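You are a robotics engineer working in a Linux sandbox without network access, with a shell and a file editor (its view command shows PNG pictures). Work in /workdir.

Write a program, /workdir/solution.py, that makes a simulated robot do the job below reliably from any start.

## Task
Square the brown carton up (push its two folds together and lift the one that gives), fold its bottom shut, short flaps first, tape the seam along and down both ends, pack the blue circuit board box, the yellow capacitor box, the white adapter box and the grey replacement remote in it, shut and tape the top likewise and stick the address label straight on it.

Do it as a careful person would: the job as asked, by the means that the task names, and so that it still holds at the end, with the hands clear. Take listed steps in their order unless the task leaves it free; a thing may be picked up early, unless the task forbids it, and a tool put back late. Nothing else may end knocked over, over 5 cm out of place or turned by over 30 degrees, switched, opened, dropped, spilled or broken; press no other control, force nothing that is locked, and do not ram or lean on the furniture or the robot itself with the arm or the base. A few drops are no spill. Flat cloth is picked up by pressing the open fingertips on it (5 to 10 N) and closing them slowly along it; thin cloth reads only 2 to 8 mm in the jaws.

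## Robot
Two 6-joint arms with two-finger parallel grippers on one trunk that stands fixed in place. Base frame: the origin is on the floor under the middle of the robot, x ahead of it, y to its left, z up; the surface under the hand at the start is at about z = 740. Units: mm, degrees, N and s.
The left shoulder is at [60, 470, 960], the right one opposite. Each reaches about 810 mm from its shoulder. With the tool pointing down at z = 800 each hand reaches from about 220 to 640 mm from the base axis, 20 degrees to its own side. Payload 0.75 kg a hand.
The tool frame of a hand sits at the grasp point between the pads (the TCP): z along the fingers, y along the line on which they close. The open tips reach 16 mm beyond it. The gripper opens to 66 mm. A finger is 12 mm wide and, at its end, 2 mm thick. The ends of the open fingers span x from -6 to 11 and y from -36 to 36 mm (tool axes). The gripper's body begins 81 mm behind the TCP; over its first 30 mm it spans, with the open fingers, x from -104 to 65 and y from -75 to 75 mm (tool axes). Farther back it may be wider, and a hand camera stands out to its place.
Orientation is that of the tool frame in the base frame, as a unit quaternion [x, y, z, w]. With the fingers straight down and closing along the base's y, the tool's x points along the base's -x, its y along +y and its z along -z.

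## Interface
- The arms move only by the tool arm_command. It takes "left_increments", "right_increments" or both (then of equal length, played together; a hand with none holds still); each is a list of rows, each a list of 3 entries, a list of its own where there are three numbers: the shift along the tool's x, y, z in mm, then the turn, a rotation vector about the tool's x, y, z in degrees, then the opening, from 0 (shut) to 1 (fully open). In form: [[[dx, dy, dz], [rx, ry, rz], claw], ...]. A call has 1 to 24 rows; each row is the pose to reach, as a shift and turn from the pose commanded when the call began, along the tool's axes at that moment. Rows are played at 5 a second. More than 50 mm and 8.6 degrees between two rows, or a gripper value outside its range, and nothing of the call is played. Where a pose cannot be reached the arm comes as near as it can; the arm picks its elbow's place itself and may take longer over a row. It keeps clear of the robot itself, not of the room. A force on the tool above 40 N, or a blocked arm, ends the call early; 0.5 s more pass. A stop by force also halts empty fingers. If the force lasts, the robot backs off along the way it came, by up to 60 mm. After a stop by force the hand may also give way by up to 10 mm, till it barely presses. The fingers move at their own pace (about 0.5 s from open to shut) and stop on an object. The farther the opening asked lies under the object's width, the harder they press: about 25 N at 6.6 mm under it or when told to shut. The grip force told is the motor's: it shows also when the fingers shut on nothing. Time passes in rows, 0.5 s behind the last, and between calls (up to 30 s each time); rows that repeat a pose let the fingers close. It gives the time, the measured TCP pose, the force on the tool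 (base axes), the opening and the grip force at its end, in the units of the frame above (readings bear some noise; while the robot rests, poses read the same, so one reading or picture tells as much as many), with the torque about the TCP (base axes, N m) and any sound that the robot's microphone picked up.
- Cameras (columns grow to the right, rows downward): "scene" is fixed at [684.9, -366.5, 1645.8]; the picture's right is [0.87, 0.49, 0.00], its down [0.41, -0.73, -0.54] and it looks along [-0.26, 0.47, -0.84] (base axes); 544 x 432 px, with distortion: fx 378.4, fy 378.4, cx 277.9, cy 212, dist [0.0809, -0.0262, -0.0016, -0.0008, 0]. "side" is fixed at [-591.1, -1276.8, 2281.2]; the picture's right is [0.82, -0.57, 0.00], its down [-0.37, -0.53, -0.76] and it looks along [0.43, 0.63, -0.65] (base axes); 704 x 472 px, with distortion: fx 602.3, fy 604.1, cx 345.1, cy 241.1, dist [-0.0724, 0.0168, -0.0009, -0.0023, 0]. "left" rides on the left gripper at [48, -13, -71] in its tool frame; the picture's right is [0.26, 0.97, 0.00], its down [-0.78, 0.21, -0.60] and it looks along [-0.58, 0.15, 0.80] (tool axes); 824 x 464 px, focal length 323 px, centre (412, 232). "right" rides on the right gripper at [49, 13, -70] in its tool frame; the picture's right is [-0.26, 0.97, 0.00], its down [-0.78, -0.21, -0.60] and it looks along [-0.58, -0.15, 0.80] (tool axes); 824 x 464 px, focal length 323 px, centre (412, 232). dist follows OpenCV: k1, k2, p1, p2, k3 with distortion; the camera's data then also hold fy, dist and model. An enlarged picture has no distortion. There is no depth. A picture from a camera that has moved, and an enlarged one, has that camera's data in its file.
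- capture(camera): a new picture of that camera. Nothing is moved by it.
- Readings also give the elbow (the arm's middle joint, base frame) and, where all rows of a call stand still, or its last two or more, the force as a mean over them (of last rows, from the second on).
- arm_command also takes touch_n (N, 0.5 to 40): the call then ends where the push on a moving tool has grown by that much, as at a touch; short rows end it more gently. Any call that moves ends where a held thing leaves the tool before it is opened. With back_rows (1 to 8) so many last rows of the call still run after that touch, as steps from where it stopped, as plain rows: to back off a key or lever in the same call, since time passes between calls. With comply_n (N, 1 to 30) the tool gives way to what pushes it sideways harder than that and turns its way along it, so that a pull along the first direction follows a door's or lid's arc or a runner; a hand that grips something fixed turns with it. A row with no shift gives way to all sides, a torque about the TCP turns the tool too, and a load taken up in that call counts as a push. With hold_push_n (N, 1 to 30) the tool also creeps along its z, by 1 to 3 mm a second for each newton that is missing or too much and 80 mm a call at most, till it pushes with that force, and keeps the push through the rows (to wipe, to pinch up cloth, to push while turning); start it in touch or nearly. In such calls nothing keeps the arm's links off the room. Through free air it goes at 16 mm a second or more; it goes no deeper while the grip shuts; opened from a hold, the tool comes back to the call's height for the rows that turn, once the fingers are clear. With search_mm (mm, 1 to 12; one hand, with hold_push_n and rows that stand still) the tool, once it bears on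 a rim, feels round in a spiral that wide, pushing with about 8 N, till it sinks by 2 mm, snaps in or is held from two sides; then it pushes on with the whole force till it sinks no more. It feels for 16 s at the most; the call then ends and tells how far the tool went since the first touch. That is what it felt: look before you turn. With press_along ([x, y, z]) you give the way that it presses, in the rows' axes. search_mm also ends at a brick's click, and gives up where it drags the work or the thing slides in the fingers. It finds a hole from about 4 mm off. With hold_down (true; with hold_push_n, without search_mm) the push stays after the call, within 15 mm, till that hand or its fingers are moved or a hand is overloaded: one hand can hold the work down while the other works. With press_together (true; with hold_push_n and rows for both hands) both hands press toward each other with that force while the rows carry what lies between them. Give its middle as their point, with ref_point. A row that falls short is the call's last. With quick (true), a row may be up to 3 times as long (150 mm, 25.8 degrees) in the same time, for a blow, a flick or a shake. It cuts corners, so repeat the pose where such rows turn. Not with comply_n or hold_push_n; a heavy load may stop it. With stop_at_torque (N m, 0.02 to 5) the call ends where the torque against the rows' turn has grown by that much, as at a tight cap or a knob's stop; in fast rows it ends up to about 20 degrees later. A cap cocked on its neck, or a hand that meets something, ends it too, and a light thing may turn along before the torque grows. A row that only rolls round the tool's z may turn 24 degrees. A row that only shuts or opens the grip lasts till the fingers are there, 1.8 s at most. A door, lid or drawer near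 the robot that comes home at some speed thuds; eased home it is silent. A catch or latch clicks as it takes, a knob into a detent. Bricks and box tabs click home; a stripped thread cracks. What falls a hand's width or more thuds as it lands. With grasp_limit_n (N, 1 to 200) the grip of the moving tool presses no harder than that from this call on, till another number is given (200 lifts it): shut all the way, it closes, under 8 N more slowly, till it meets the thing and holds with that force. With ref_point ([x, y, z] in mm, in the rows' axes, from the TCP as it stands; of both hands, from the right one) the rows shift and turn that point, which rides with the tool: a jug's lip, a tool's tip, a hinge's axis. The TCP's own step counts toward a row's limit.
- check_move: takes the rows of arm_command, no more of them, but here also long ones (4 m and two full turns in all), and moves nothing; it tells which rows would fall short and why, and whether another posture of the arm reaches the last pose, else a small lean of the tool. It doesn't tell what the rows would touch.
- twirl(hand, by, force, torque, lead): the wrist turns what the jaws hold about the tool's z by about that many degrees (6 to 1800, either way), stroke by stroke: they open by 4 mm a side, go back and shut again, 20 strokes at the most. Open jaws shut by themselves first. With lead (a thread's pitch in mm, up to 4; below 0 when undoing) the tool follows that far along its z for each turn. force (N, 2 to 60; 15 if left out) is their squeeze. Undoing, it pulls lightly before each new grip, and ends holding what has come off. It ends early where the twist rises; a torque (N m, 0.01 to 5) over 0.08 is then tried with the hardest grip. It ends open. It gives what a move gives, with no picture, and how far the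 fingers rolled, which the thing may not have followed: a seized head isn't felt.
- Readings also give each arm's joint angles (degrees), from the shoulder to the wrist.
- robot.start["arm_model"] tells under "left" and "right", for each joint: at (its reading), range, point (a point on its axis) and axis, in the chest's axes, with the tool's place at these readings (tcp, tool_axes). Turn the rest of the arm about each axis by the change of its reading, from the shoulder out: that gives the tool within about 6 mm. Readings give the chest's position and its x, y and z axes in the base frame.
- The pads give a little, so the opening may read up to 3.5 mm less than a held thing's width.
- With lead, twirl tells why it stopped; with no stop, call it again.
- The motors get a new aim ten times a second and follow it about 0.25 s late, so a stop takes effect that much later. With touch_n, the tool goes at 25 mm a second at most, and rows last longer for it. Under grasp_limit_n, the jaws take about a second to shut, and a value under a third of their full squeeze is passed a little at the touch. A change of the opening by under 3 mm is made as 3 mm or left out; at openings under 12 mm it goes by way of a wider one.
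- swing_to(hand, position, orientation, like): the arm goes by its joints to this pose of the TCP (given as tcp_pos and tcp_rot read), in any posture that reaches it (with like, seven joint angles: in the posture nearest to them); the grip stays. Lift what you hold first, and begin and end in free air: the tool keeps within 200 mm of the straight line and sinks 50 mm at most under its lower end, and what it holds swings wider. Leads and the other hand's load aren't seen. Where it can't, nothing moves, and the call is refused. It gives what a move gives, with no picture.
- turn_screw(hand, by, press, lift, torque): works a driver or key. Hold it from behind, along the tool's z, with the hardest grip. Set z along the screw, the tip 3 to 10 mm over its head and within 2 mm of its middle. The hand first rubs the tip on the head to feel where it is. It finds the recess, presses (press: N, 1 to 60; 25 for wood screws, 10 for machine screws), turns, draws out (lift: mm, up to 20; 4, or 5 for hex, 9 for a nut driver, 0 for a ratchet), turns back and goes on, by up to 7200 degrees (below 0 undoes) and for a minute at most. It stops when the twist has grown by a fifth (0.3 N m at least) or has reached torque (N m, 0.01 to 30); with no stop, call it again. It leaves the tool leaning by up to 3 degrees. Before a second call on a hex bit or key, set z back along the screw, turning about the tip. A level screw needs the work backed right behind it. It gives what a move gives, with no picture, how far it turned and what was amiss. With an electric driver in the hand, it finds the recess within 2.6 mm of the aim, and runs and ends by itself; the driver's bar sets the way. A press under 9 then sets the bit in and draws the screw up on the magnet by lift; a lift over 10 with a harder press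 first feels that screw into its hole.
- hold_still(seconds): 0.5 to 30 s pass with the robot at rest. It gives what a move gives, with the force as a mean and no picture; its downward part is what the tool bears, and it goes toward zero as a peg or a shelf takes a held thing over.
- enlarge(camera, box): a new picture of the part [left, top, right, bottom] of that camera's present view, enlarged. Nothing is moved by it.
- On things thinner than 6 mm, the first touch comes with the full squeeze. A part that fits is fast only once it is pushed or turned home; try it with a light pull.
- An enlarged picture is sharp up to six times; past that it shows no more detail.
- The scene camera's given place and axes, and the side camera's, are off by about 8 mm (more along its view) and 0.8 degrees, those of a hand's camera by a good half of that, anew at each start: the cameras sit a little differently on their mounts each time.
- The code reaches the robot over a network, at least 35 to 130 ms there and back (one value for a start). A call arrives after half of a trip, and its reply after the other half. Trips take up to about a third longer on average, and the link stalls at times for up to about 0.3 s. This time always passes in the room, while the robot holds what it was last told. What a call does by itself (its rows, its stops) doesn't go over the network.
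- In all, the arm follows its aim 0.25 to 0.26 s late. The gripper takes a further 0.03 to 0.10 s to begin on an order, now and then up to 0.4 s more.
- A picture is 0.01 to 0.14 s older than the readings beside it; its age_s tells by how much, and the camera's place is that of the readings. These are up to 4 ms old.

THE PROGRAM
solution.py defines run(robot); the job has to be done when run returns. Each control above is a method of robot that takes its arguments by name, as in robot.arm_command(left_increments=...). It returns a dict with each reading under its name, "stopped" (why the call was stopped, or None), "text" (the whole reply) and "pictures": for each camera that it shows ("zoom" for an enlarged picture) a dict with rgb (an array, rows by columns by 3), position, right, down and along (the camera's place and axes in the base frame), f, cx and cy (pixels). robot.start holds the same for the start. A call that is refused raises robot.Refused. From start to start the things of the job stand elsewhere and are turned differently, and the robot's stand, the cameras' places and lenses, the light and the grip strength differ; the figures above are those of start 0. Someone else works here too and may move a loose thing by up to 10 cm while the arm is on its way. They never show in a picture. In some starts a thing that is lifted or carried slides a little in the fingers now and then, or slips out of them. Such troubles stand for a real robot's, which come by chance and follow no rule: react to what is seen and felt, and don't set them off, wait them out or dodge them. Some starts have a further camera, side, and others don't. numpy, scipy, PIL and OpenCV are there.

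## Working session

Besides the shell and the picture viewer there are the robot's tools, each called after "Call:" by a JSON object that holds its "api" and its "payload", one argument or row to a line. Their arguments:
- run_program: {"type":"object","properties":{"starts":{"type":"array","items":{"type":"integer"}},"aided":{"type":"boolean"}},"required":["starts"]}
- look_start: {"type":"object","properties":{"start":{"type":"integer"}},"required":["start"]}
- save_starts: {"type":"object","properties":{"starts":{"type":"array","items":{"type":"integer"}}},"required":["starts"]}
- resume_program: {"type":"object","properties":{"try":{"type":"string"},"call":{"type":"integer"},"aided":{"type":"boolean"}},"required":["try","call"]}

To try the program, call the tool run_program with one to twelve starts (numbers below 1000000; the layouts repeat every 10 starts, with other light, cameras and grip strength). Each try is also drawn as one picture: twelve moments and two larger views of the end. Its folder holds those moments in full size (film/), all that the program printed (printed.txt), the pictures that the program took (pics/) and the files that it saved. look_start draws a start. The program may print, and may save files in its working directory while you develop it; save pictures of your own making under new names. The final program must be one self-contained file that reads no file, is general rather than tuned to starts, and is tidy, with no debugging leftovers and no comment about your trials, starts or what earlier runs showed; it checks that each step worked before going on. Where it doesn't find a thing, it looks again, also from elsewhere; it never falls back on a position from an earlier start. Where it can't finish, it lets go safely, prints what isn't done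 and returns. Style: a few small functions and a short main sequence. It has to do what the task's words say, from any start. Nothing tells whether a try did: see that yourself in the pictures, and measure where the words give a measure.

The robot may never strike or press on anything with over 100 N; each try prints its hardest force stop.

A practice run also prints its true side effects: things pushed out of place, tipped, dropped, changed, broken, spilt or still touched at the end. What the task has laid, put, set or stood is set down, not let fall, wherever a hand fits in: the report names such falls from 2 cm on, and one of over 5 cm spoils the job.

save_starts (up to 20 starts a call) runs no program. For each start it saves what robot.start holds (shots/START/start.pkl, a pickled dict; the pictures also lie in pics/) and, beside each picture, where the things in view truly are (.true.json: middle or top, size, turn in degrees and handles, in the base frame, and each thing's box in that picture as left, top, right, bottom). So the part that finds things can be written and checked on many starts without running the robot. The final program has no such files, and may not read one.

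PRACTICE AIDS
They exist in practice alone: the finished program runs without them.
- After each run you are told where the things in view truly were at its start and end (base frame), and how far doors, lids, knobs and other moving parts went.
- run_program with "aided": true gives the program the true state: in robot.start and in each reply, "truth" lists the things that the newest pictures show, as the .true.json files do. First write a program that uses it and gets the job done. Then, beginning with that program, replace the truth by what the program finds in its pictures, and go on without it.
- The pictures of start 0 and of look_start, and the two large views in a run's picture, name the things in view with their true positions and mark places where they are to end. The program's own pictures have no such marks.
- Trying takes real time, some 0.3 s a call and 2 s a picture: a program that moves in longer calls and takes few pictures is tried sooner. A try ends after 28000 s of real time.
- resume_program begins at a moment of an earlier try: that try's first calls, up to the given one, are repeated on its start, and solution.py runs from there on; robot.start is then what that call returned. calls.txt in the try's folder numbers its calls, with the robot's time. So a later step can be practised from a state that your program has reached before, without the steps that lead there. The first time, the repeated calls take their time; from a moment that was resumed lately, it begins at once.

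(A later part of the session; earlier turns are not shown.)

```bash
cd /workdir; ls; ls runs | tail -14; cut -c1-240 runs/082_start144/log.txt | head -60; ls runs/082_start144 | head -30
```

```text
__pycache__
dev
pics
runs
shots
solution.py
start0
078_start68
078_start69
082_start100
082_start105
082_start106
082_start107
082_start122
082_start138
082_start139
082_start141
082_start143
082_start144
082_start159
082_start36
-- 0 calibrate
calibration 15983 0.15 2761 3902
-- 1 clear_gun_away
1 153s gun [ 414.3 -108.6  798.2   -5.1] q0.91 2 | red ta[ 414 -108  769]y-6.0t0
2 188s gun [ 413.7 -109.8  795.4   -5.3] q0.96 2 | red ta[ 414 -108  769]y-6.0t0
3 197s lift r:e[ 2  0 -4]F[  4   7 -10]w22 ROLLER[406  95  -7] lean86 tilt89 yaw127 red ta[ 415 -108  795]y-6.0t1 w2
STOP 199.2 stopped in row 6 (right hand): the held thing left the tool; the commanded pose is now the measured one
RAISE stopped in row 6 (right hand): the held thing left the tool ['move_gun', 'take_gun', 'shift', 'go', 'move']
clear_gun_away: stopped in row 6 (right hand): the held thing left the tool
WITHDRAW 199.2 
4 199s mishap r:e[0 0 0]F[-1 -1 -1]w0 ROLLER[441  40 -30] lean90 tilt90 yaw-104 blue c[347 505 753]y112.0t0 yellow[499 377 755]y68.0t0 white [491 510 757]y-87.0t0 grey r[ 446 -279  749]y-151.0t0 addres[638 473 815]y-58.0t0 red ta[ 387 -112 
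5 216s gun [ 388.  -113.   798.5  338.7] q0.90 2 | red ta[ 387 -112  769]y-22.0t0
6 227s gun [ 386.7 -113.4  795.2  -21.8] q0.96 2 | red ta[ 387 -112  769]y-22.0t0
TXT 230.9 right hand out of reach, approached as far as the arm can: row 4 (row 4: the arm would meet the robot's body; short by 16.0 mm and
TXT 231.8 right hand out of reach, approached as far as the arm can: row 1 (row 1: the arm would meet the robot's body; short by 18.0 mm and
TXT 233.4 right hand out of reach, approached as far as the arm can: row 1 (row 1: the arm would meet the robot's body; short by 10.0 mm and
7 242s gun [ 386.6 -113.4  795.   -21.8] q0.96 2 | red ta[ 387 -112  769]y-22.0t0
TXT 246.4 right hand out of reach, approached as far as the arm can: row 4 (row 4: the arm would meet the robot's body; short by 25.0 mm and
TXT 247.2 right hand out of reach, approached as far as the arm can: row 1 (row 1: the arm would meet the robot's body; short by 16.0 mm and
TXT 248.9 right hand out of reach, approached as far as the arm can: row 1 (row 1: the arm would meet the robot's body; short by 9.0 mm and 
8 258s gun [ 386.6 -113.3  794.9  -21.8] q0.96 2 | red ta[ 387 -112  769]y-22.0t0
TXT 262.0 right hand out of reach, approached as far as the arm can: row 3 (row 3: the arm would meet the robot's body; short by 4.0 mm and 
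TXT 262.8 right hand out of reach, approached as far as the arm can: row 1 (row 1: the arm would meet the robot's body; short by 15.0 mm and
TXT 264.6 right hand out of reach, approached as far as the arm can: row 1 (row 1: the arm would meet the robot's body; short by 10.0 mm and
9 274s gun [ 386.4 -113.6  795.3  -21.8] q0.96 2 | red ta[ 387 -112  769]y-22.0t0
TXT 277.6 right hand out of reach, approached as far as the arm can: row 4 (row 4: the arm would meet the robot's body; short by 26.0 mm and
TXT 278.5 right hand out of reach, approached as far as the arm can: row 1 (row 1: the arm would meet the robot's body; short by 16.0 mm and
TXT 280.1 right hand out of reach, approached as far as the arm can: row 1 (row 1: the arm would meet the robot's body; short by 9.0 mm and 
10 289s gun [ 386.7 -113.5  794.9  -21.8] q0.96 2 | red ta[ 387 -112  769]y-22.0t0
TXT 292.8 right hand out of reach, approached as far as the arm can: row 4 (row 4: the arm would meet the robot's body; short by 23.0 mm and
TXT 293.6 right hand out of reach, approached as far as the arm can: row 1 (row 1: the arm would meet the robot's body; short by 15.0 mm and
TXT 295.2 right hand out of reach, approached as far as the arm can: row 1 (row 1: the arm would meet the robot's body; short by 10.0 mm and
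RAISE the tape gun cannot be taken ['_run_code', 'clear_gun_away', 'move_gun', 'take_gun', 'tries']
clear_gun_away: the tape gun cannot be taken
WITHDRAW 299.7 
11 300s mishap r:e[ 1 -1 63]F[ 0 -1 -4]w53  blue c[347 505 753]y112.0t0 yellow[499 377 755]y68.0t0 white [491 510 757]y-87.0t0 grey r[ 446 -279  749]y-151.0t0 addres[638 473 815]y-58.0t0 red ta[ 387 -112  769]y-22.0t0
12 326s gun [ 386.6 -113.4  795.4  -21.8] q0.96 2 | red ta[ 387 -112  769]y-22.0t0
TXT 329.4 right hand out of reach, approached as far as the arm can: row 4 (row 4: the arm would meet the robot's body; short by 26.0 mm and
TXT 330.2 right hand out of reach, approached as far as the arm can: row 1 (row 1: the arm would meet the robot's body; short by 15.0 mm and
TXT 331.8 right hand out of reach, approached as far as the arm can: row 1 (row 1: the arm would meet the robot's body; short by 10.0 mm and
13 341s gun [ 386.7 -113.4  795.   -21.8] q0.96 2 | red ta[ 387 -112  769]y-22.0t0
TXT 344.7 right hand out of reach, approached as far as the arm can: row 4 (row 4: the arm would meet the robot's body; short by 25.0 mm and
TXT 345.5 right hand out of reach, approached as far as the arm can: row 1 (row 1: the arm would meet the robot's body; short by 14.0 mm and
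TXT 347.1 right hand out of reach, approached as far as the arm can: row 1 (row 1: the arm would meet the robot's body; short by 10.0 mm and
14 356s gun [ 386.5 -113.6  795.1  -21.8] q0.96 2 | red ta[ 387 -112  769]y-22.0t0
TXT 360.0 right hand out of reach, approached as far as the arm can: row 4 (row 4: the arm would meet the robot's body; short by 24.0 mm and
TXT 360.8 right hand out of reach, approached as far as the arm can: row 1 (row 1: the arm would meet the robot's body; short by 14.0 mm and
TXT 362.4 right hand out of reach, approached as far as the arm can: row 1 (row 1: the arm would meet the robot's body; short by 10.0 mm and
15 372s gun [ 386.8 -113.6  795.   -21.8] q0.96 2 | red ta[ 387 -112  769]y-22.0t0
TXT 375.6 right hand out of reach, approached as far as the arm can: row 3 (row 3: the arm would meet the robot's body; short by 3.0 mm and 
TXT 376.4 right hand out of reach, approached as far as the arm can: row 1 (row 1: the arm would meet the robot's body; short by 13.0 mm and
TXT 378.0 right hand out of reach, approached as far as the arm can: row 1 (row 1: the arm would meet the robot's body; short by 11.0 mm and
16 387s gun [ 386.5 -113.1  794.9  -21.8] q0.96 2 | red ta[ 387 -112  769]y-22.0t0
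TXT 391.0 right hand out of reach, approached as far as the arm can: row 4 (row 4: the arm would meet the robot's body; short by 24.0 mm and
TXT 391.8 right hand out of reach, approached as far as the arm can: row 1 (row 1: the arm would meet the robot's body; short by 15.0 mm and
TXT 393.4 right hand out of reach, approached as far as the arm can: row 1 (row 1: the arm would meet the robot's body; short by 11.0 mm and
RAISE the tape gun cannot be taken ['_run_code', 'clear_gun_away', 'move_gun', 'take_gun', 'tries']
clear_gun_away: the tape gun cannot be taken
WITHDRAW 397.9 
17 398s mishap r:e[ 0 -3 64]F[-1 -2 -4]w53  blue c[347 505 753]y112.0t0 yellow[499 377 755]y68.0t0 white [491 510 757]y-87.0t0 grey r[ 446 -279  749]y-151.0t0 addres[638 473 815]y-58.0t0 red ta[ 387 -112  769]y-22.0t0
001_gun.jpg
001_gun.pkl
002_gun.jpg
002_gun.pkl
003_lift.jpg
004_mishap.jpg
005_gun.jpg
005_gun.pkl
006_gun.jpg
006_gun.pkl
007_gun.jpg
007_gun.pkl
008_gun.jpg
008_gun.pkl
009_gun.jpg
009_gun.pkl
010_gun.jpg
010_gun.pkl
011_mishap.jpg
012_gun.jpg
012_gun.pkl
013_gun.jpg
013_gun.pkl
014_gun.jpg
014_gun.pkl
015_gun.jpg
015_gun.pkl
016_gun.jpg
016_gun.pkl
017_mishap.jpg
```

```bash
cd /workdir/dev; cat mk2.py x2.py dbg.py; cat dry2.py; cat off2.py
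```

```text
#!/usr/bin/env python3
"""mk2.py exp.py [run_dir_prefix:stage ...]: src/*.py + dbg.py + exp.py -> solution.py (with the states to resume from)"""
import sys, pickle, glob, py_compile, os
os.chdir('/workdir/dev')
src = ''.join(open(f).read() for f in sorted(glob.glob('src/*.py'))) + open('dbg.py').read() + open(sys.argv[1]).read() + open('fakes.py').read()
R = {}
for a in sys.argv[2:]:
    pre, stage = a.split(':')
    for d in sorted(glob.glob(f'/workdir/runs/{pre}*')):
        for k, n, state in pickle.load(open(d + '/marks.pkl', 'rb')):
            if k == int(stage):
                st = pickle.loads(state)[2]; R[round(st['reply']['time_s'], 1)] = state; print('resume', os.path.basename(d), 'call', n, 'stage', k)
src = src.replace('RESUME = None', 'RESUME = ' + repr(R))
open('../solution.py', 'w').write(src); py_compile.compile('../solution.py', doraise=True)
STAGES = [s[1:] for s in STEPS]
HEAR = False


# ================================================================ development tail
import pickle, time, json, traceback
from PIL import Image
np.set_printoptions(precision=1, suppress=True, linewidth=220)
RESUME = None
say = print
def print(*a, **k):
    if globals().get('DRY'): return say(*a, **k)
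    with open('log.txt', 'a') as f: say(*a, file=f, **k)
class Tap:
    def __init__(s, robot): s.r = robot; s.start = robot.start; s.Refused = robot.Refused; s.n = 0; s.truth = {}; s.fresh = {}; s.t = robot.start['time_s']; s.take(robot.start); s.views = []
    def take(s, r):
        for t in r.get('truth') or []: s.truth[t['name']] = s.fresh[t['name']] = t
    def __getattr__(s, name):
        def call(**kw):
            r = getattr(s.r, name)(**kw); s.n += 1; s.take(r); s.t = r.get('time_s', s.t)
            if name in ('arm_command', 'swing_to', 'hold_still'):
                for l in r['text'].split('\n'):
                    if l and not l.startswith(('time_s', 'left_', 'right_', 'chest', 'elbow', 'stopped', 'left j', 'right j', 'stops so far', 'left joints', 'right joints')) and (HEAR or not l.startswith('heard: rip')): print('TXT', s.t, l[:130])
                if r['stopped']: print('STOP', s.t, r['stopped'][:130])
            return r
        return call
HEAR = False
def withdraw(bot, _w=withdraw):
    print('WITHDRAW', TAP.t, [f.name for f in traceback.extract_tb(LAST[0])][1:] if LAST else ''); probe('mishap', 'box', 'remote', 'gun', 'label')
    try: _w(bot)
    except Exception as e: print('WITHDRAW FAILED', repr(e)); raise
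LAST = []
def _init(self, msg): Exception.__init__(self, msg); print('RAISE', msg, [f.name for f in traceback.extract_stack()[:-1] if f.name not in ('run', 'attempt', 'trace_move', '<module>')][-5:])
Trouble.__init__ = _init
def note(*a): print(*[np.round(v, 2) if isinstance(v, float) else v for v in a])
def save(name, rgb): TAP.k = getattr(TAP.__class__, 'k', 0); Tap.k = Tap.__dict__.get('k', 0) + 1; Image.fromarray(rgb).save(f'{Tap.k:03d}_{name}.png')
SEEN = []
def overlay(view, shape):
    im = view.rgb.copy()
    for p in sum(shape.values(), []): cv2.polylines(im, [cv2.convexHull(np.int32(view.project(p) * 16))], True, (0, 255, 255), 1, cv2.LINE_AA, 4)
    return im
def brief(*names):
    out = []
    for n, t in TAP.fresh.items():
        if n.startswith('brown carton') and 'carton' in names:
            if n == 'brown carton': out.insert(0, f"c{vec(t['centre']).astype(int)}y{t['yaw']:.0f}t{t['tilt']}")
            elif 'now' in t and (abs(t['now']) > 3) and not (n.endswith('wall') and any(o[0] == 'w' for o in out)): out.append(f"w{180 - t['now'] if 'back' in n else t['now']:.0f}" if n.endswith('wall') else f"{n.split()[2][0]}{n.split()[3][0]}{t['now']:.0f}")
        elif any(k in n for k in names if k != 'carton') and 'centre' in t and not n.startswith(('brown carton', 'goal')): out.append(f"{n[:6]}{vec(t['centre']).astype(int)}y{t.get('yaw')}t{t.get('tilt')}")
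    return ' '.join(out)
def seen(tag, v, quality, views, shape):
    if globals().get('DRY'): return
    views = [w for w in views if w]; Tap.k = Tap.__dict__.get('k', 0) + 1
    print(f'{Tap.k} {TAP.t:.0f}s', tag, vec(v), f'q{quality:.2f}', len(views), '|', brief('carton' if tag in ('lying', 'box') else 'gun' if tag in ('gun', 'held') else re.split('[ _]', tag)[0]))
    ims = [cv2.resize(overlay(w, shape), (w.rgb.shape[1] * 432 // w.rgb.shape[0], 432)) for w in views]
    if ims: Image.fromarray(np.hstack(ims)).save(f'{Tap.k:03d}_{tag}.jpg', quality=88)
    pickle.dump((tag, v, [w.__dict__ for w in views], dict(TAP.fresh)), open(f'{Tap.k:03d}_{tag}.pkl', 'wb')); TAP.fresh = {}
PROBE = True
def probe(tag, *names, radius=230):
    if globals().get('DRY') or not PROBE: return
    TAP.fresh = {}; Tap.k = Tap.__dict__.get('k', 0) + 1; b = BOT; busy = [h for h in SHOULDER if norm(b.arm[h].p[:2] - (430, 0)) < 300] or ['left']
    v = b.look('scene', sum(b.arm[h].p for h in busy) / len(busy) * (.5, .5, .5) + vec(215, 0, 410), radius)
    if v: Image.fromarray(v.rgb).save(f'{Tap.k:03d}_{tag}.jpg', quality=88)
    print(f'{Tap.k} {TAP.t:.0f}s', tag, *[f"{h[0]}:e{(b.pose(h)[0] - b.arm[h].p).round().astype(int)}F{vec(b.reply[h + '_force']).round().astype(int)}w{b.width(h):.0f}" for h in busy], true_gun() if b.arm['right'].weight > 0 else '', brief('carton', *names)); TAP.fresh = {}
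def find(view, thing, around, radius, ignore=None, _find=find):
    p, a, q = _find(view, thing, around, radius, ignore); L, W = thing.marks[0][2:4]
    seen(thing.name + f'_r{radius}', (*p, a), q, [view], {0: [p + lattice((-L / 2, L / 2), (-W / 2, W / 2), (0,)) @ turn(Z * a).T]}); return p, a, q
def true_box():
    t = TAP.truth['brown carton']; h = (t['yaw'] + 115) % 180 - 115; c = vec(t['centre']); y = heading(h + 90)
    return c + y * 75 + Z * 57.5, turn(Z * h)
def true_gun():
    t = TAP.fresh.get('red tape gun')
    if not t: return ''
    c = vec(t['centre']); h = vec(t['handles'][0]) - c; G0 = BOT.pose('right')[1] @ BOT.grip[1].T
    def res(v):
        G = turn(v) @ G0; x = G[:, 0]; e = heading(t['yaw'])
        return [*(G @ vec(-93.6, -17.5, 0) - h), 2 * (np.degrees(np.arccos(G[2, 2])) - t['tilt']), (x[0] * e[1] - x[1] * e[0]) * 200, 0.01 * (v @ G0[:, 0])]
    G = turn(least_squares(res, np.zeros(3)).x) @ G0; o, B = true_box(); O = (c - G @ vec(-141.5, 50.5, 0) - o) @ B; g = B.T @ G
    return f"ROLLER{O.round().astype(int)} lean{azimuth((-g[2, 0], g[0, 0])):.0f} tilt{np.degrees(np.arcsin(g[2, 2])):.0f} yaw{azimuth((-g[1, 2], g[0, 2])):.0f}"
TRACE = []
def trace_move(self, ways, _move=Bot.move, **pace):
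    if not TRACE or globals().get('DRY'): return _move(self, ways, **pace)
    legs = list(zip(*ways.values()))
    for i in range(0, len(legs), TRACE[0]):
        _move(self, dict(zip(ways, zip(*legs[i:i + TRACE[0]]))), **pace); probe('t')
Bot.move = trace_move
def run(robot):
    global TAP, BOT
    TAP = Tap(robot); MARKS = []
    if RESUME and robot.start['time_s'] > 1:
        t = robot.start['time_s']; n, k0, state, truth = pickle.loads(RESUME[min(RESUME, key=lambda s: abs(s - t + 0.2) + 5 * np.abs(vec(pickle.loads(RESUME[s])[2]['reply']['right_joint angles']) - robot.start.get('right_joint angles', 0)).max() * ('right_joint angles' in robot.start))]); bot = Bot.__new__(Bot); TAP.n = n; TAP.truth = truth
        bot.__dict__.update(state); bot.robot = TAP
        bot.arm = {h: Arm(h) for h in SHOULDER}
        for h in SHOULDER: bot.arm[h].__dict__.update(state['arm'][h])
        bot.lens = {}
        for h, d in state['lens'].items(): bot.lens[h] = View.__new__(View); bot.lens[h].__dict__.update(d); bot.lens[h].rgb = bot.lens[h].picture['rgb'] = np.zeros(d['shape'], np.uint8)
    else: bot = Bot(TAP); k0 = 0
    BOT = bot
    def mark(k):
        st = {a: v for a, v in bot.__dict__.items() if a != 'robot'}; st['arm'] = {h: a.__dict__ for h, a in bot.arm.items()}; st['reply'] = {a: v for a, v in bot.reply.items() if a not in ('pictures', 'truth', 'arm_model')}
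        st['lens'] = {h: dict(f=v.f, place=v.place, axes=v.axes, shape=v.rgb.shape, picture={a: w for a, w in v.picture.items() if a != 'rgb'}) for h, v in bot.lens.items()}
        MARKS.append((k, TAP.n, pickle.dumps((TAP.n, k, st, TAP.truth)))); pickle.dump(MARKS, open('marks.pkl', 'wb'))
    try:
        for k, stage in enumerate(STAGES):
            if k >= k0:
                mark(k); print('--', k, stage[0].__name__)
                if not attempt(bot, *stage): raise Trouble('given up')
        mark(len(STAGES))
    except Trouble as e: print('TROUBLE at stage', k, TAP.t, e); say('TROUBLE at stage', k, TAP.t, e, [f.name for f in traceback.extract_tb(e.__traceback__)][1:-1])
    except Exception: say('stage', k, traceback.format_exc()[-700:])
#!/usr/bin/env python3
"""dry2.py: check reach etc. of ../solution.py on an ideal fake robot; vision is replaced by exp's FAKE hooks"""
import sys, os, pickle, json, glob, io, contextlib
os.makedirs('/tmp/dry', exist_ok=True); os.chdir('/tmp/dry')
S = {}; exec(open('/workdir/solution.py').read(), S); globals().update({k: v for k, v in S.items() if k[0] != '_'})
n = sys.argv[1] if len(sys.argv) > 1 else '3'
class Fake:
    Refused = KeyError
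    def __init__(s):
        s.start = pickle.load(open(f'/workdir/shots/{n}/start.pkl', 'rb')); T = {}
        for f in glob.glob(f'/workdir/shots/{n}/pics/*.true.json'):
            for t in json.load(open(f))['things']: T[t['name']] = t
        s.start['truth'] = list(T.values()); s.r = dict(s.start); s.k = 0; s.seen = set()
    def out(s, arms=()):
        for a in arms: s.r[a.side + '_joint angles'] = np.insert(a.q, 2, 0); s.r[a.side + '_width'] = S.get('FAKE_WIDTH', {}).get(a.side, 0) if a.claw == 0 else a.claw * 66
        s.r['stopped'] = None; s.r['text'] = ''; s.r['pictures'] = {**s.start['pictures'], 'zoom': s.start['pictures']['scene']}; return dict(s.r)
    def arm_command(s, **kw): s.k += 1; s.r['time_s'] += len(list(kw.values())[0]) * .2 + .6; return s.out(S['BOT'].arm.values())
    def capture(s, **kw): return s.out()
    enlarge = hold_still = swing_to = capture
order = Arm.order; worst = {}
def checked(self, p, R, claw, push, share):
    q = self.joints(p, R); w = p - R[:, 2] * 200 - SHOULDER[self.side]; d = norm(w); m = min((q - LOWEST)[[0, 1, 2, 3, 5]].min(), (HIGHEST - q).min())
    low = min((p + R @ vec(x, y, z))[2] for x, y, z in ((-104, 0, -97), (65, 0, -76), (0, 75, -90), (0, -75, -90)))
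    bad = max(d - 578, (14 - q[4]), 4 - m, np.abs(q - self.q).max() - 30, 735 - low)
    if bad > 0:
        st = [f for f in traceback.extract_stack() if f.filename == '<string>' and f.name not in ('move', 'plan', 'press', 'go', 'both', 'shift', 'travel', '<listcomp>', 'run', 'order', 'trace_move', 'roll')]; key = (self.side, *[f'{f.name}:{f.lineno}' for f in st[-2:]])
        if bad > worst.get(key, (0,))[0]: worst[key] = (bad, f'p={p.round()} reach {d:.0f} low {low:.0f} q={q.round()}')
    return order(self, p, R, claw, push, share)
Arm.order = checked; S['DRY'] = True
if 'fake' in S: S['fake']()
buf = io.StringIO()
with contextlib.redirect_stdout(buf): f = Fake(); S['run'](f)
for k, v in worst.items(): print(*k, v[1])
L = buf.getvalue(); i = max(L.find('TROUBLE'), L.find('Traceback'), L.find('File "')); print(L[i:][:900] if i >= 0 else '', 'dry done', f.k, 'calls', round(f.r['time_s']), 's')
import glob, pickle, sys
src = ''.join(open(f).read() for f in sorted(glob.glob('/workdir/dev/src/*.py'))); exec(src)
np.set_printoptions(precision=2, suppress=True, linewidth=200)
def load(run, k):
    f = glob.glob(sorted(glob.glob(f'/workdir/runs/{run}*'))[0] + f'/{k:03d}_*.pkl')[0]; return loadf(f)
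def loadf(f):
    tag, v, ws, truth = pickle.load(open(f, 'rb')); views = []
    for w in ws: x = View.__new__(View); x.__dict__.update(w); views.append(x)
    return tag, v, views, truth
def seen(*a): pass
from PIL import Image
import os
_loadf = loadf; _casts = {}
def loadf(f):
    tag, v, views, truth = _loadf(f); d = os.path.dirname(f)
    if d not in _casts:
        class P: pass
        def pics(n, k):
            out = []
            for g in sorted(glob.glob(f'{d}/pics/*_{n}.png'))[:k]: p = P(); p.rgb = np.array(Image.open(g).convert('RGB')); out.append(p)
            return colour_cast(out)
        _casts[d] = dict(scene=pics('zoom', 8), left=pics('left', 11), right=pics('right', 11))
    for w in views:
        w.__dict__.setdefault('screens', [])
        if 'cast' not in w.picture: w.picture['cast'] = _casts[d]['scene' if w.place[2] > 1350 else 'left' if w.place[1] > -150 else 'right']
    return tag, v, views, truth
def note(*a): pass
```

```bash
cd /workdir/dev; cat src/5_carton.py
```

```text
# ---------------------------------------------------------------- squaring the carton

OPEN, SHUT, SPLAYED = (0,) * 4, (90,) * 4, (-30, -30, -45, -45)
FLAT_PLACE, SQUARE_PLACE = vec(440, 125), vec(440, 35)
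WORK_PLACE, PACK_PLACE, LABEL_PLACE = vec(402, -62, -25), vec(388, 26, -20), vec(450, 125, 0)    # x, y and heading
ON_LEGS, UPRIGHT = TABLE + 177, TABLE + 102                                                      # heights of the rim


def see_lying(bot, shear, doubt, height_doubt=1):
    """The middle of the wall that the carton lies on, the direction of its left fold, its opening and its seen height."""
    def shape(v):
        C = turn(Z * (v[3] - 180)) @ turn(X * 90)
        return carton_shape(v[:3] + C @ heading(v[4]) * 75 + Z * 2.5, C, v[4], OPEN, OPEN)
    for _ in tries('the carton is not seen lying on the table', 2):
        views = views_of(bot, vec(440, 80, 790), 280)
        guesses = lattice(range(320, 561, 40), range(-40, 321, 40), [TABLE], (70, 90, 110), [shear])
        v, quality = cover(views, shape, guesses, (20, 20, height_doubt, 8, doubt))
        seen('lying', v, quality, views, shape(v))
        if quality > 0.6:
            return vec(v[0], v[1], TABLE), heading(v[3]), v[4], v[2]
        rest(bot)


def level_bench(bot):
    """The flat carton, with nothing of its colour beside it, tells the height of the bench."""
    bot.level(see_lying(bot, 2, 0.5, 4)[3] - TABLE)


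def lay_out_flat(bot):
    """Slide the flat carton under the left fingertips to where both its folds are free."""
    for _ in tries('the flat carton does not slide', 4):
        c, u = see_lying(bot, 2, 0.5)[:2]
        if norm(c[:2] - FLAT_PLACE) < 22:
            return c, u
        first, last = (tips(vec(*point, TABLE + 12), leaning(-u, 10), 1, -Z * 9) for point in (c[:2], FLAT_PLACE))
        bot.travel('left', lifted(first, 20))
        bot.settle('left')
        bot.go('left', first, step=6)
        bot.go('left', last, step=15)
        bot.go('left', lifted(last, 5), lifted(last, 60))
        rest(bot)


def edges(point, toward, lean, push=None):
    """Open fingertips whose heels are level with a point and whose leading edges are over it."""
    R = leaning(toward, lean)
    return tips(point + Z * 12 * sin(lean) + R[:, 0] * 6, R, 0.8, push)


def fold_stop(c, u, shear, force=0, down=0):
    """The left fingertips on the table with their edges in the left fold, leaning as far as the wall needs."""
    return edges(c + u * 107 + Z * 4 * (down == 0), -u, max(17, shear - 43), -u * force - Z * down)


def open_carton(bot):
    """Push the two folds together and lift the right one, which gives."""
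    def lifter(shear, force, down=0):
        below = np.interp(shear, (20, 60), (0, 9))
        fold = c - u * (107 + 150 * cos(shear)) + Z * (150 * sin(shear) - 5 - below)
        return edges(fold, u, lean, u * force - Z * down)

    def raising(*angles):
        forces = np.interp(angles, (7, 10, 20, 45), (14 + k, 19 + k, 14 + k, 8))
        bot.both(*[(fold_stop(c, u, a, force, 4 + k), lifter(a, force)) for a, force in zip(angles, forces)], step=6)

    for k in tries('the flat carton does not open', 6):
        if see_lying(bot, 15, 20)[2] > 15:
            return
        (c, u), lean = lay_out_flat(bot), (32, 6)[k % 2]
        right, c = lifter(2, 0, 3), c + u * 11
        left, right = fold_stop(c, u, 2, 0, 6), right._replace(p=right.p - u * 12)
        bot.travel('left', lifted(left, 20))
        bot.travel('right', lifted(right, 20))
        bot.settle('left', 'right')
        bot.both((left, right), (left, lifter(2, 1, 3)), (fold_stop(c, u, 2, 13 + k, 5 + k), lifter(2, 13 + k, 2)), step=4)
        probe('push')
        raising(7, 8, 10, 10, 20, 30, 42)
        probe('lift')
        gives = norm(np.subtract(*[p + R @ (-6, 0, TIP) for p, R in map(bot.pose, SHOULDER)])) < 358
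        if gives:
            raising(*range(48, 85, 6))
            probe('up')
        bot.go('right', *[lifter(a, 0) for a in (range(80, 29, -10) if gives else (20, 4))], step=15)
        left, right = bot.arm['left'].p, bot.arm['right'].p
        bot.both((Way(left + u * 10 + Z * 15), Way(right - u * 30 + Z * 10)), (Way(left + u * 20 + Z * 150), Way(right - u * 70 + Z * 120)))
        rest(bot)


def fork(c, u, shear, force=0, down=0, bite=20, back=0):
    """The open right jaws astride the raised fold, one fingertip on the wall below it; at a bite of 36 the other is on top."""
    z, up, wall = u * cos(55) - Z * sin(55), u * sin(55) + Z * cos(55), Z * sin(shear) - u * cos(shear)
    fold, slope = c - u * 112 + Z * 2 + wall * 150, max(shear, 55)
    lower = fold + (u * cos(slope) - Z * sin(slope)) * bite / sin(max(shear, 90))
    push = (u * sin(shear) + Z * cos(shear)) * force - wall * down
    return tips(lower + up * JAWS / 2 - z * back, frame(z, np.cross(up, z)), 1, push)


def square_carton(bot):
    """The walls spring back, so they are held well past square until they stay square."""
    for _ in tries('the carton does not stay square', 5):
        c, u, shear, _ = see_lying(bot, 60, 25)
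        if shear > 86:
            return c, u, shear
        left, right = fold_stop(c + u * 14, u, shear), fork(c - u * 15, u, shear)
        bot.travel('right', fork(c - u * 15, u, shear, back=70))
        bot.travel('left', lifted(left, 25))
        bot.settle('left', 'right')
        bot.both((left, right), (fold_stop(c, u, shear), fork(c, u, shear)), step=8)
        c, u = vec(*SQUARE_PLACE, TABLE), Y
        bot.both((fold_stop(c, u, shear + 5, 3), fork(c, u, shear + 5, 3)), step=12, swing=3)
        bot.both(*[(fold_stop(c, u, a, force), fork(c, u, a, force, force * 0.8))
                   for a in np.linspace(shear + 5, 88, 14) for force in [min(10, (a - shear) / 3)]])
        probe('88')
        if bot.above('right') > 9:
            raise Trouble('the carton lifts instead of opening')
        bot.go('right', fork(c, u, 88, 10, 18, 36), step=5)
        probe('90')
        bot.shift('left', u * 20 + Z * 8, u * 120 + Z * 150)
        bot.go('right', *[fork(c, u, a, 9, np.interp(a, (100, 135), (18, 10)), 36) for a in range(93, 136, 3)])
        probe('135')
        bot.wait(75)
        bot.go('right', *[fork(c, u, a, bite=36) for a in range(130, 79, -5)], fork(c, u, 80, back=60))
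        rest(bot)


class Box:
    """The standing carton: x runs to its far end, y to its left side, and heights count from the rim."""

    def __init__(self, place, rim, flaps=None, quality=None):
        self.place, self.rim, self.flaps, self.quality = place, rim, flaps, quality
        self.axes = turn(Z * place[2])
        self.x, self.y = self.axes.T[:2]

    def at(self, x, y, z):
        return vec(*self.place[:2], self.rim) + self.axes @ (x, y, z)

    def covers(self, p):
        return (abs((p - self.at(0, 0, 0)) @ self.axes)[:2] < (140, 110)).all()

    def poke(self, x, y, z, toward, lean, claw=0, push=None):
        return tips(self.at(x, y, z), leaning(heading(self.place[2] + toward), lean), claw, push)

    def flap(self, k, angle, radius, off, aside=0):
        """A point off the outer face of a flap, and the direction from there into the flap."""
        out = (X, -X, Y, -Y)[k]
        along, face = Z * cos(angle) - out * sin(angle), out * cos(angle) + Z * sin(angle)
        point = (out * 110 if k < 2 else out * 75 + Z * 4) + along * radius + face * off + np.cross(Z, out) * aside
        return point, -self.axes @ face


def fit_box(bot, *flaps):
    """The standing carton about where it was left, given one or more guesses at the angles of its upper flaps."""
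    def shape(v):
        return carton_shape(vec(v[0], v[1], bot.rim - HEIGHT / 2), turn(Z * v[2]), v[3], v[4:], OPEN if bot.rim == ON_LEGS else SHUT)
    views = views_of(bot, vec(*bot.place[:2], bot.rim - 30), 240)
    v, quality = cover(views, shape, [(*bot.place, 90, *angles) for angles in flaps], (30, 30, 10, 3, 15, 15, 15, 15))
    seen('box', v, quality, views, shape(v))
    return Box(v[:3], bot.rim, v[4:], quality)


def see_box(bot, *flaps):
    for _ in tries('the carton is not seen standing', 2):
        rest(bot)
        box = fit_box(bot, *flaps)
        if box.quality > 0.6:
            bot.place = box.place
            return box


def tip_up(bot):
    """Pinch the upper bottom flap and tip the carton onto its top flaps; it sags, so the hand turns on past upright."""
    def holding(share, angle, height, back=0):
        place = start + (WORK_PLACE + (*heading(WORK_PLACE[2] + 90)[:2] * 76, 0) - start) * share
        C = turn(Z * place[2]) @ turn(X * (90 - angle))
        return Way(vec(*place[:2], TABLE + height) + C @ ((-55, 0, 48) - pinch[:, 2] * back), C @ pinch)

    pinch = frame(X * sin(35) - Z * cos(35), -X)
    for _ in tries('the carton cannot be pinched'):
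        c, u, shear = square_carton(bot)
        start = vec(*(c - u * 152 * cos(shear) + np.cross(Z, u) * 50)[:2], azimuth(-u))
        bot.travel('left', holding(0, 0, 173, 80)._replace(claw=1))
        bot.settle('left')
        bot.go('left', holding(0, 0, 153, 60), holding(0, 0, 153), Way(claw=0), Way(), Way(), Way(), step=15)
        probe('pinch')
        if bot.width('left') > 0.8:
            break
        bot.go('left', Way(claw=1), Way(), holding(0, 0, 173, 80))
    bot.go('left', *[holding(angle / 120, angle, min(153 + angle * 2, 243)) for angle in range(10, 121, 10)], step=20, swing=4)
    probe('hang')
    bot.go('left', holding(1, 120, 186), holding(1, 90, 184), step=10, swing=3)
    probe('level')
    bot.go('left', holding(1, 90, 176), Way(claw=0.8), Way(), Way(), step=4)
    bot.go('left', holding(1, 90, 200, 80))
    rest(bot)


def stand_up(bot):
    for _ in tries('the carton does not stand', 4):
        box = fit_box(bot, OPEN)
        if box.quality > 0.7 and max(abs(box.flaps)) < 45:
            return
        tip_up(bot)


# ---------------------------------------------------------------- flaps

def splay(bot, box, flaps, hands, to):
    """Bend two facing flaps outward, out of the hands' way; hands are each one's lean, its heading and its roll."""
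    def at(angle, force=0, height=0):
        ways = []
        for k, (lean, toward, roll) in zip(flaps, hands):
            point, inward = box.flap(k, -angle, 52, np.interp(angle, (0, 60), (-16, -5)))
            R = box.axes @ frame(leaning(heading(toward), lean)[:, 2], heading(roll))
            ways.append(tips(box.at(*point) + Z * height, R, 0, -inward * force))
        return ways
    start = min(-8, -max(box.flaps[list(flaps)]))
    for side, way in zip(SHOULDER, at(start, 0, 36)):
        bot.travel(side, way, box.rim + 125)
    bot.settle('left', 'right')
    bot.both(*[at(angle, np.interp(angle, (0, 50), (0, 6))) for angle in np.linspace(start, to, 11)], step=12)
    probe('splay')
    bot.both(at(to * 0.7, 0, 5), at(to * 0.45, 0, 15), at(to * 0.45, 0, 90))


def open_top(bot):
    for _ in tries('the top flaps do not stay open', 6):
        box = put_box(bot, PACK_PLACE, OPEN, (0, 0, -40, -40), SPLAYED)
        if max(box.flaps[2:]) > -25:
            splay(bot, box, (2, 3), ((38, -35, -110), (15, 90, 120)), 100)
        elif max(box.flaps[:2]) > -12:
            splay(bot, box, (1, 0), ((15, -55, 180), (33, 65, -135)), 70)
        else:
            return


def fold_ends(bot, box):
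    """Press both short flaps in past square, as far as there is room, and keep them there until they take a set."""
    def at(angle, off=6, height=0, force=0):
        (near, inward), (far, inward2) = (box.flap(k, angle, 49, off, aside) for k, aside in ((1, 27), (0, 36)))
        toward, lean = np.interp(angle, (115, 140), (-55, -85)), np.interp(angle - height, (20, 85), (38, 20))
        return box.poke(*near + Z * height, toward, 23, push=inward * force), box.poke(*far + Z * height, 100, lean, push=inward2 * force)
    start, to = min(*box.flaps[:2], 0) - 5, 145 if bot.rim == ON_LEGS else 120
    for side, way in zip(SHOULDER, at(start, 32, 40)):
        bot.travel(side, way, box.rim + 105)
    bot.settle('left', 'right')
    bot.both(at(start, 32), *[at(angle, force=np.interp(angle - start, (20, 70), (0, 7))) for angle in np.linspace(start, to, 16)], step=12)
    probe('ends')
    if all(bot.pose(side)[0][2] < way.p[2] for side, way in zip(SHOULDER, at(102))):
        bot.wait(90)
    bot.both(at(100, 11), at(70, 16), at(45, 21), at(45, 21, 55))


def fold_sides(bot, box, wedged):
    """Press the long flaps shut until they take a set; the hands come in past their edges.

    The light carton gives way unless it is pushed from both sides: so the flaps go down together, or one goes against
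    a hand on the other wall. Where the short flaps stand too high, the right jaws wedge them down under the left flap.
    """
    def wedge(z, claw, push=None):
        return box.poke(0, -0.3 * z, z, 90, 25, claw, push)

    def at(k, angle, off=6, radius=48, force=0, down=0):
        point, inward = box.flap(k, angle, radius, off)
        lean = 58 if wedged and k == 2 else 48
        return box.poke(*point, -65 if k == 2 else 125, lean, push=inward * force - Z * down)

    def sweep(k, angles, down=3):
        return [at(k, angle, force=np.interp(angle - starts[k], (10, 70), (0, 9)), down=np.interp(angle, (20, 60), (0, down)))
                for angle in angles]

    def against(ways, down=0):
        return [Way(push=-way.push * (1, 1, 0) - Z * down) for way in ways]

    def shut(k):
        bot.go(hands[k], beside[k], behind[k])
        probe('behind')
        bot.go(hands[k], *sweep(k, np.linspace(starts[k], 90, 14)), step=10)

    hands, starts = {2: 'left', 3: 'right'}, box.flaps - 8
    beside, behind = ({k: at(k, starts[k], 28, radius) for k in hands} for radius in (92, 48))
    bot.travel('left', beside[2], box.rim + 105)
    bot.travel('right', wedge(60, 0.6) if wedged else beside[3], box.rim + 105)
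    bot.settle('left', 'right')
    if wedged:
        bot.both((behind[2], wedge(12, 0.6)), (Way(), Way(claw=1)), (Way(), Way()), step=10)
        bot.go('right', wedge(-22, 1, -Z * 6), step=4)
        probe('wedge')
        ways = sweep(2, np.linspace(starts[2], 68, 14), 5)
        bot.move({'left': ways, 'right': against(ways, 6)}, step=10)
        probe('l68')
        bot.go('right', wedge(-22, 0.3), Way(), wedge(90, 0.3), step=15)
        bot.go('left', *sweep(2, np.linspace(68, 90, 5), 5), step=10)
        bot.go('right', Way(bot.arm['right'].p - box.y * 140 + Z * 30, claw=0))
        shut(3)
    elif bot.rim == ON_LEGS and abs(starts[2] - starts[3]) > 30:
        first, second = sorted(hands, key=lambda k: starts[k])
        brace = [at(second, 0, off, radius) for off, radius in ((37, 46), (25, -9), (6, -14))]
        bot.go(hands[second], *brace, step=10)
        bot.go(hands[first], behind[first], step=10)
        ways = sweep(first, np.linspace(starts[first], 90, 14))
        bot.move({hands[first]: ways, hands[second]: against(ways)}, step=10)
        probe('one')
        bot.go(hands[second], *brace[1::-1], step=10)
        shut(second)
    else:
        turns = np.linspace(0, 90 - min(starts[2:]), 14)
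        bot.both(behind.values(), *zip(*[sweep(k, np.minimum(starts[k] + turns, 90)) for k in hands]), step=10)
    probe('both')
    if all(bot.pose(side)[0][2] < at(k, 70).p[2] for k, side in hands.items()):
        bot.wait(30)
    bot.both((at(2, 60, 16), at(3, 60, 16)), [lifted(at(k, 30, 40), 70) for k in hands])


def fold_flaps(bot):
    """Fold the short flaps and then the long ones until all are seen to stay down; returns the carton."""
    end, _, side, _ = OPEN if bot.rim == ON_LEGS else SPLAYED
    states = lattice((end, 80), (side, 50), (side, 50))[:, [0, 0, 1, 2]]
    for k in tries('the flaps do not stay folded', 6):
        box = put_box(bot, WORK_PLACE, SHUT, *states)
        ends, sides = np.split(box.flaps > 28, 2)
        if min(box.flaps[2:]) > 40:
            return box
        if sides.any() or (k > 0 and ends.all()):
            fold_sides(bot, box, not sides.any() and (k > 1 or bot.rim == UPRIGHT))
        else:
            fold_ends(bot, box)


# ---------------------------------------------------------------- carrying

def clamp(box, z, roll, pitch, gap=0, force=0):
    """Both hands' open fingertips on the long walls, rolled about the line between them."""
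    return [tips(box.at(0, side * (78 + gap), z), box.axes @ turn(Y * (roll + 20 * (side < 0))) @ frame(-side * Y, Z)
                 @ turn(-Y * pitch * np.sign(cos(roll))), 1, -side * box.y * force) for side in (1, -1)]


def close_in(bot, box, z, roll):
    for side, way in zip(SHOULDER, clamp(box, z + 40, roll, 15, 70)):
        bot.travel(side, way)
    bot.both(clamp(box, z, roll, 15, 50), clamp(box, z, roll, 15, 12))
    bot.settle('left', 'right')
    bot.both(clamp(box, z, roll, 15, 0, 12), step=4)


def draw_back(bot, box):
    bot.both(clamp(box, -42, -180, 15, 15), step=5)
    bot.both(clamp(box, -22, -180, 15, 80))


def turn_over(bot):
    if bot.rim == UPRIGHT:
        return
    box = put_box(bot, WORK_PLACE, SHUT)
    close_in(bot, box, -61, 0)
    bot.both(clamp(box, 4, 0, 15, 0, 12), step=10)
    bot.both(*[clamp(Box(box.place + (PACK_PLACE - box.place) * k, box.rim), 4, -180 * k, 15 * abs(1 - 2 * k), 0, 12)
               for k in np.linspace(0, 1, 13)])
    probe('over')
    box, bot.place, bot.rim = Box(PACK_PLACE, UPRIGHT), PACK_PLACE, UPRIGHT
    bot.both(clamp(box, -20, -180, 15, 0, 12), step=15)
    bot.both(clamp(box, -42, -180, 15, 0, 12), step=4)
    draw_back(bot, box)


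def as_reached(box):
    """The carton turned to the nearest heading at which the left hand reaches round it."""
    turned = [Box(vec(*box.place[:2], angle), box.rim) for angle in range(-30, 11)]
    wrists = [backed(clamp(other, 0, -180, 15, 70)[0], HAND).p for other in turned]
    return min(zip(turned, wrists), key=lambda pair: abs(pair[0].place[2] - box.place[2])
               + max(0, norm(pair[1] - SHOULDER['left']) - 580))[0]


def put_box(bot, place, *flaps):
    """The carton as it is seen to stand, after carrying it to its place if it was off."""
    for _ in tries('the carton cannot be carried to its place', 5):
        box = see_box(bot, *flaps)
        if norm(box.place[:2] - place[:2]) < 18 and abs(box.place[2] - place[2]) < 6:
            return box
        start, z = as_reached(box), -32 if bot.rim == ON_LEGS else -42
        goal = Box(place + (start.place - box.place) / 2, bot.rim)
        close_in(bot, start, -42, -180)
        bot.place = place
        bot.both(*[clamp(*at, -180, 15, 0, 12) for at in ((start, z), (goal, z), (goal, -42))], step=8, swing=3)
        draw_back(bot, goal)
```

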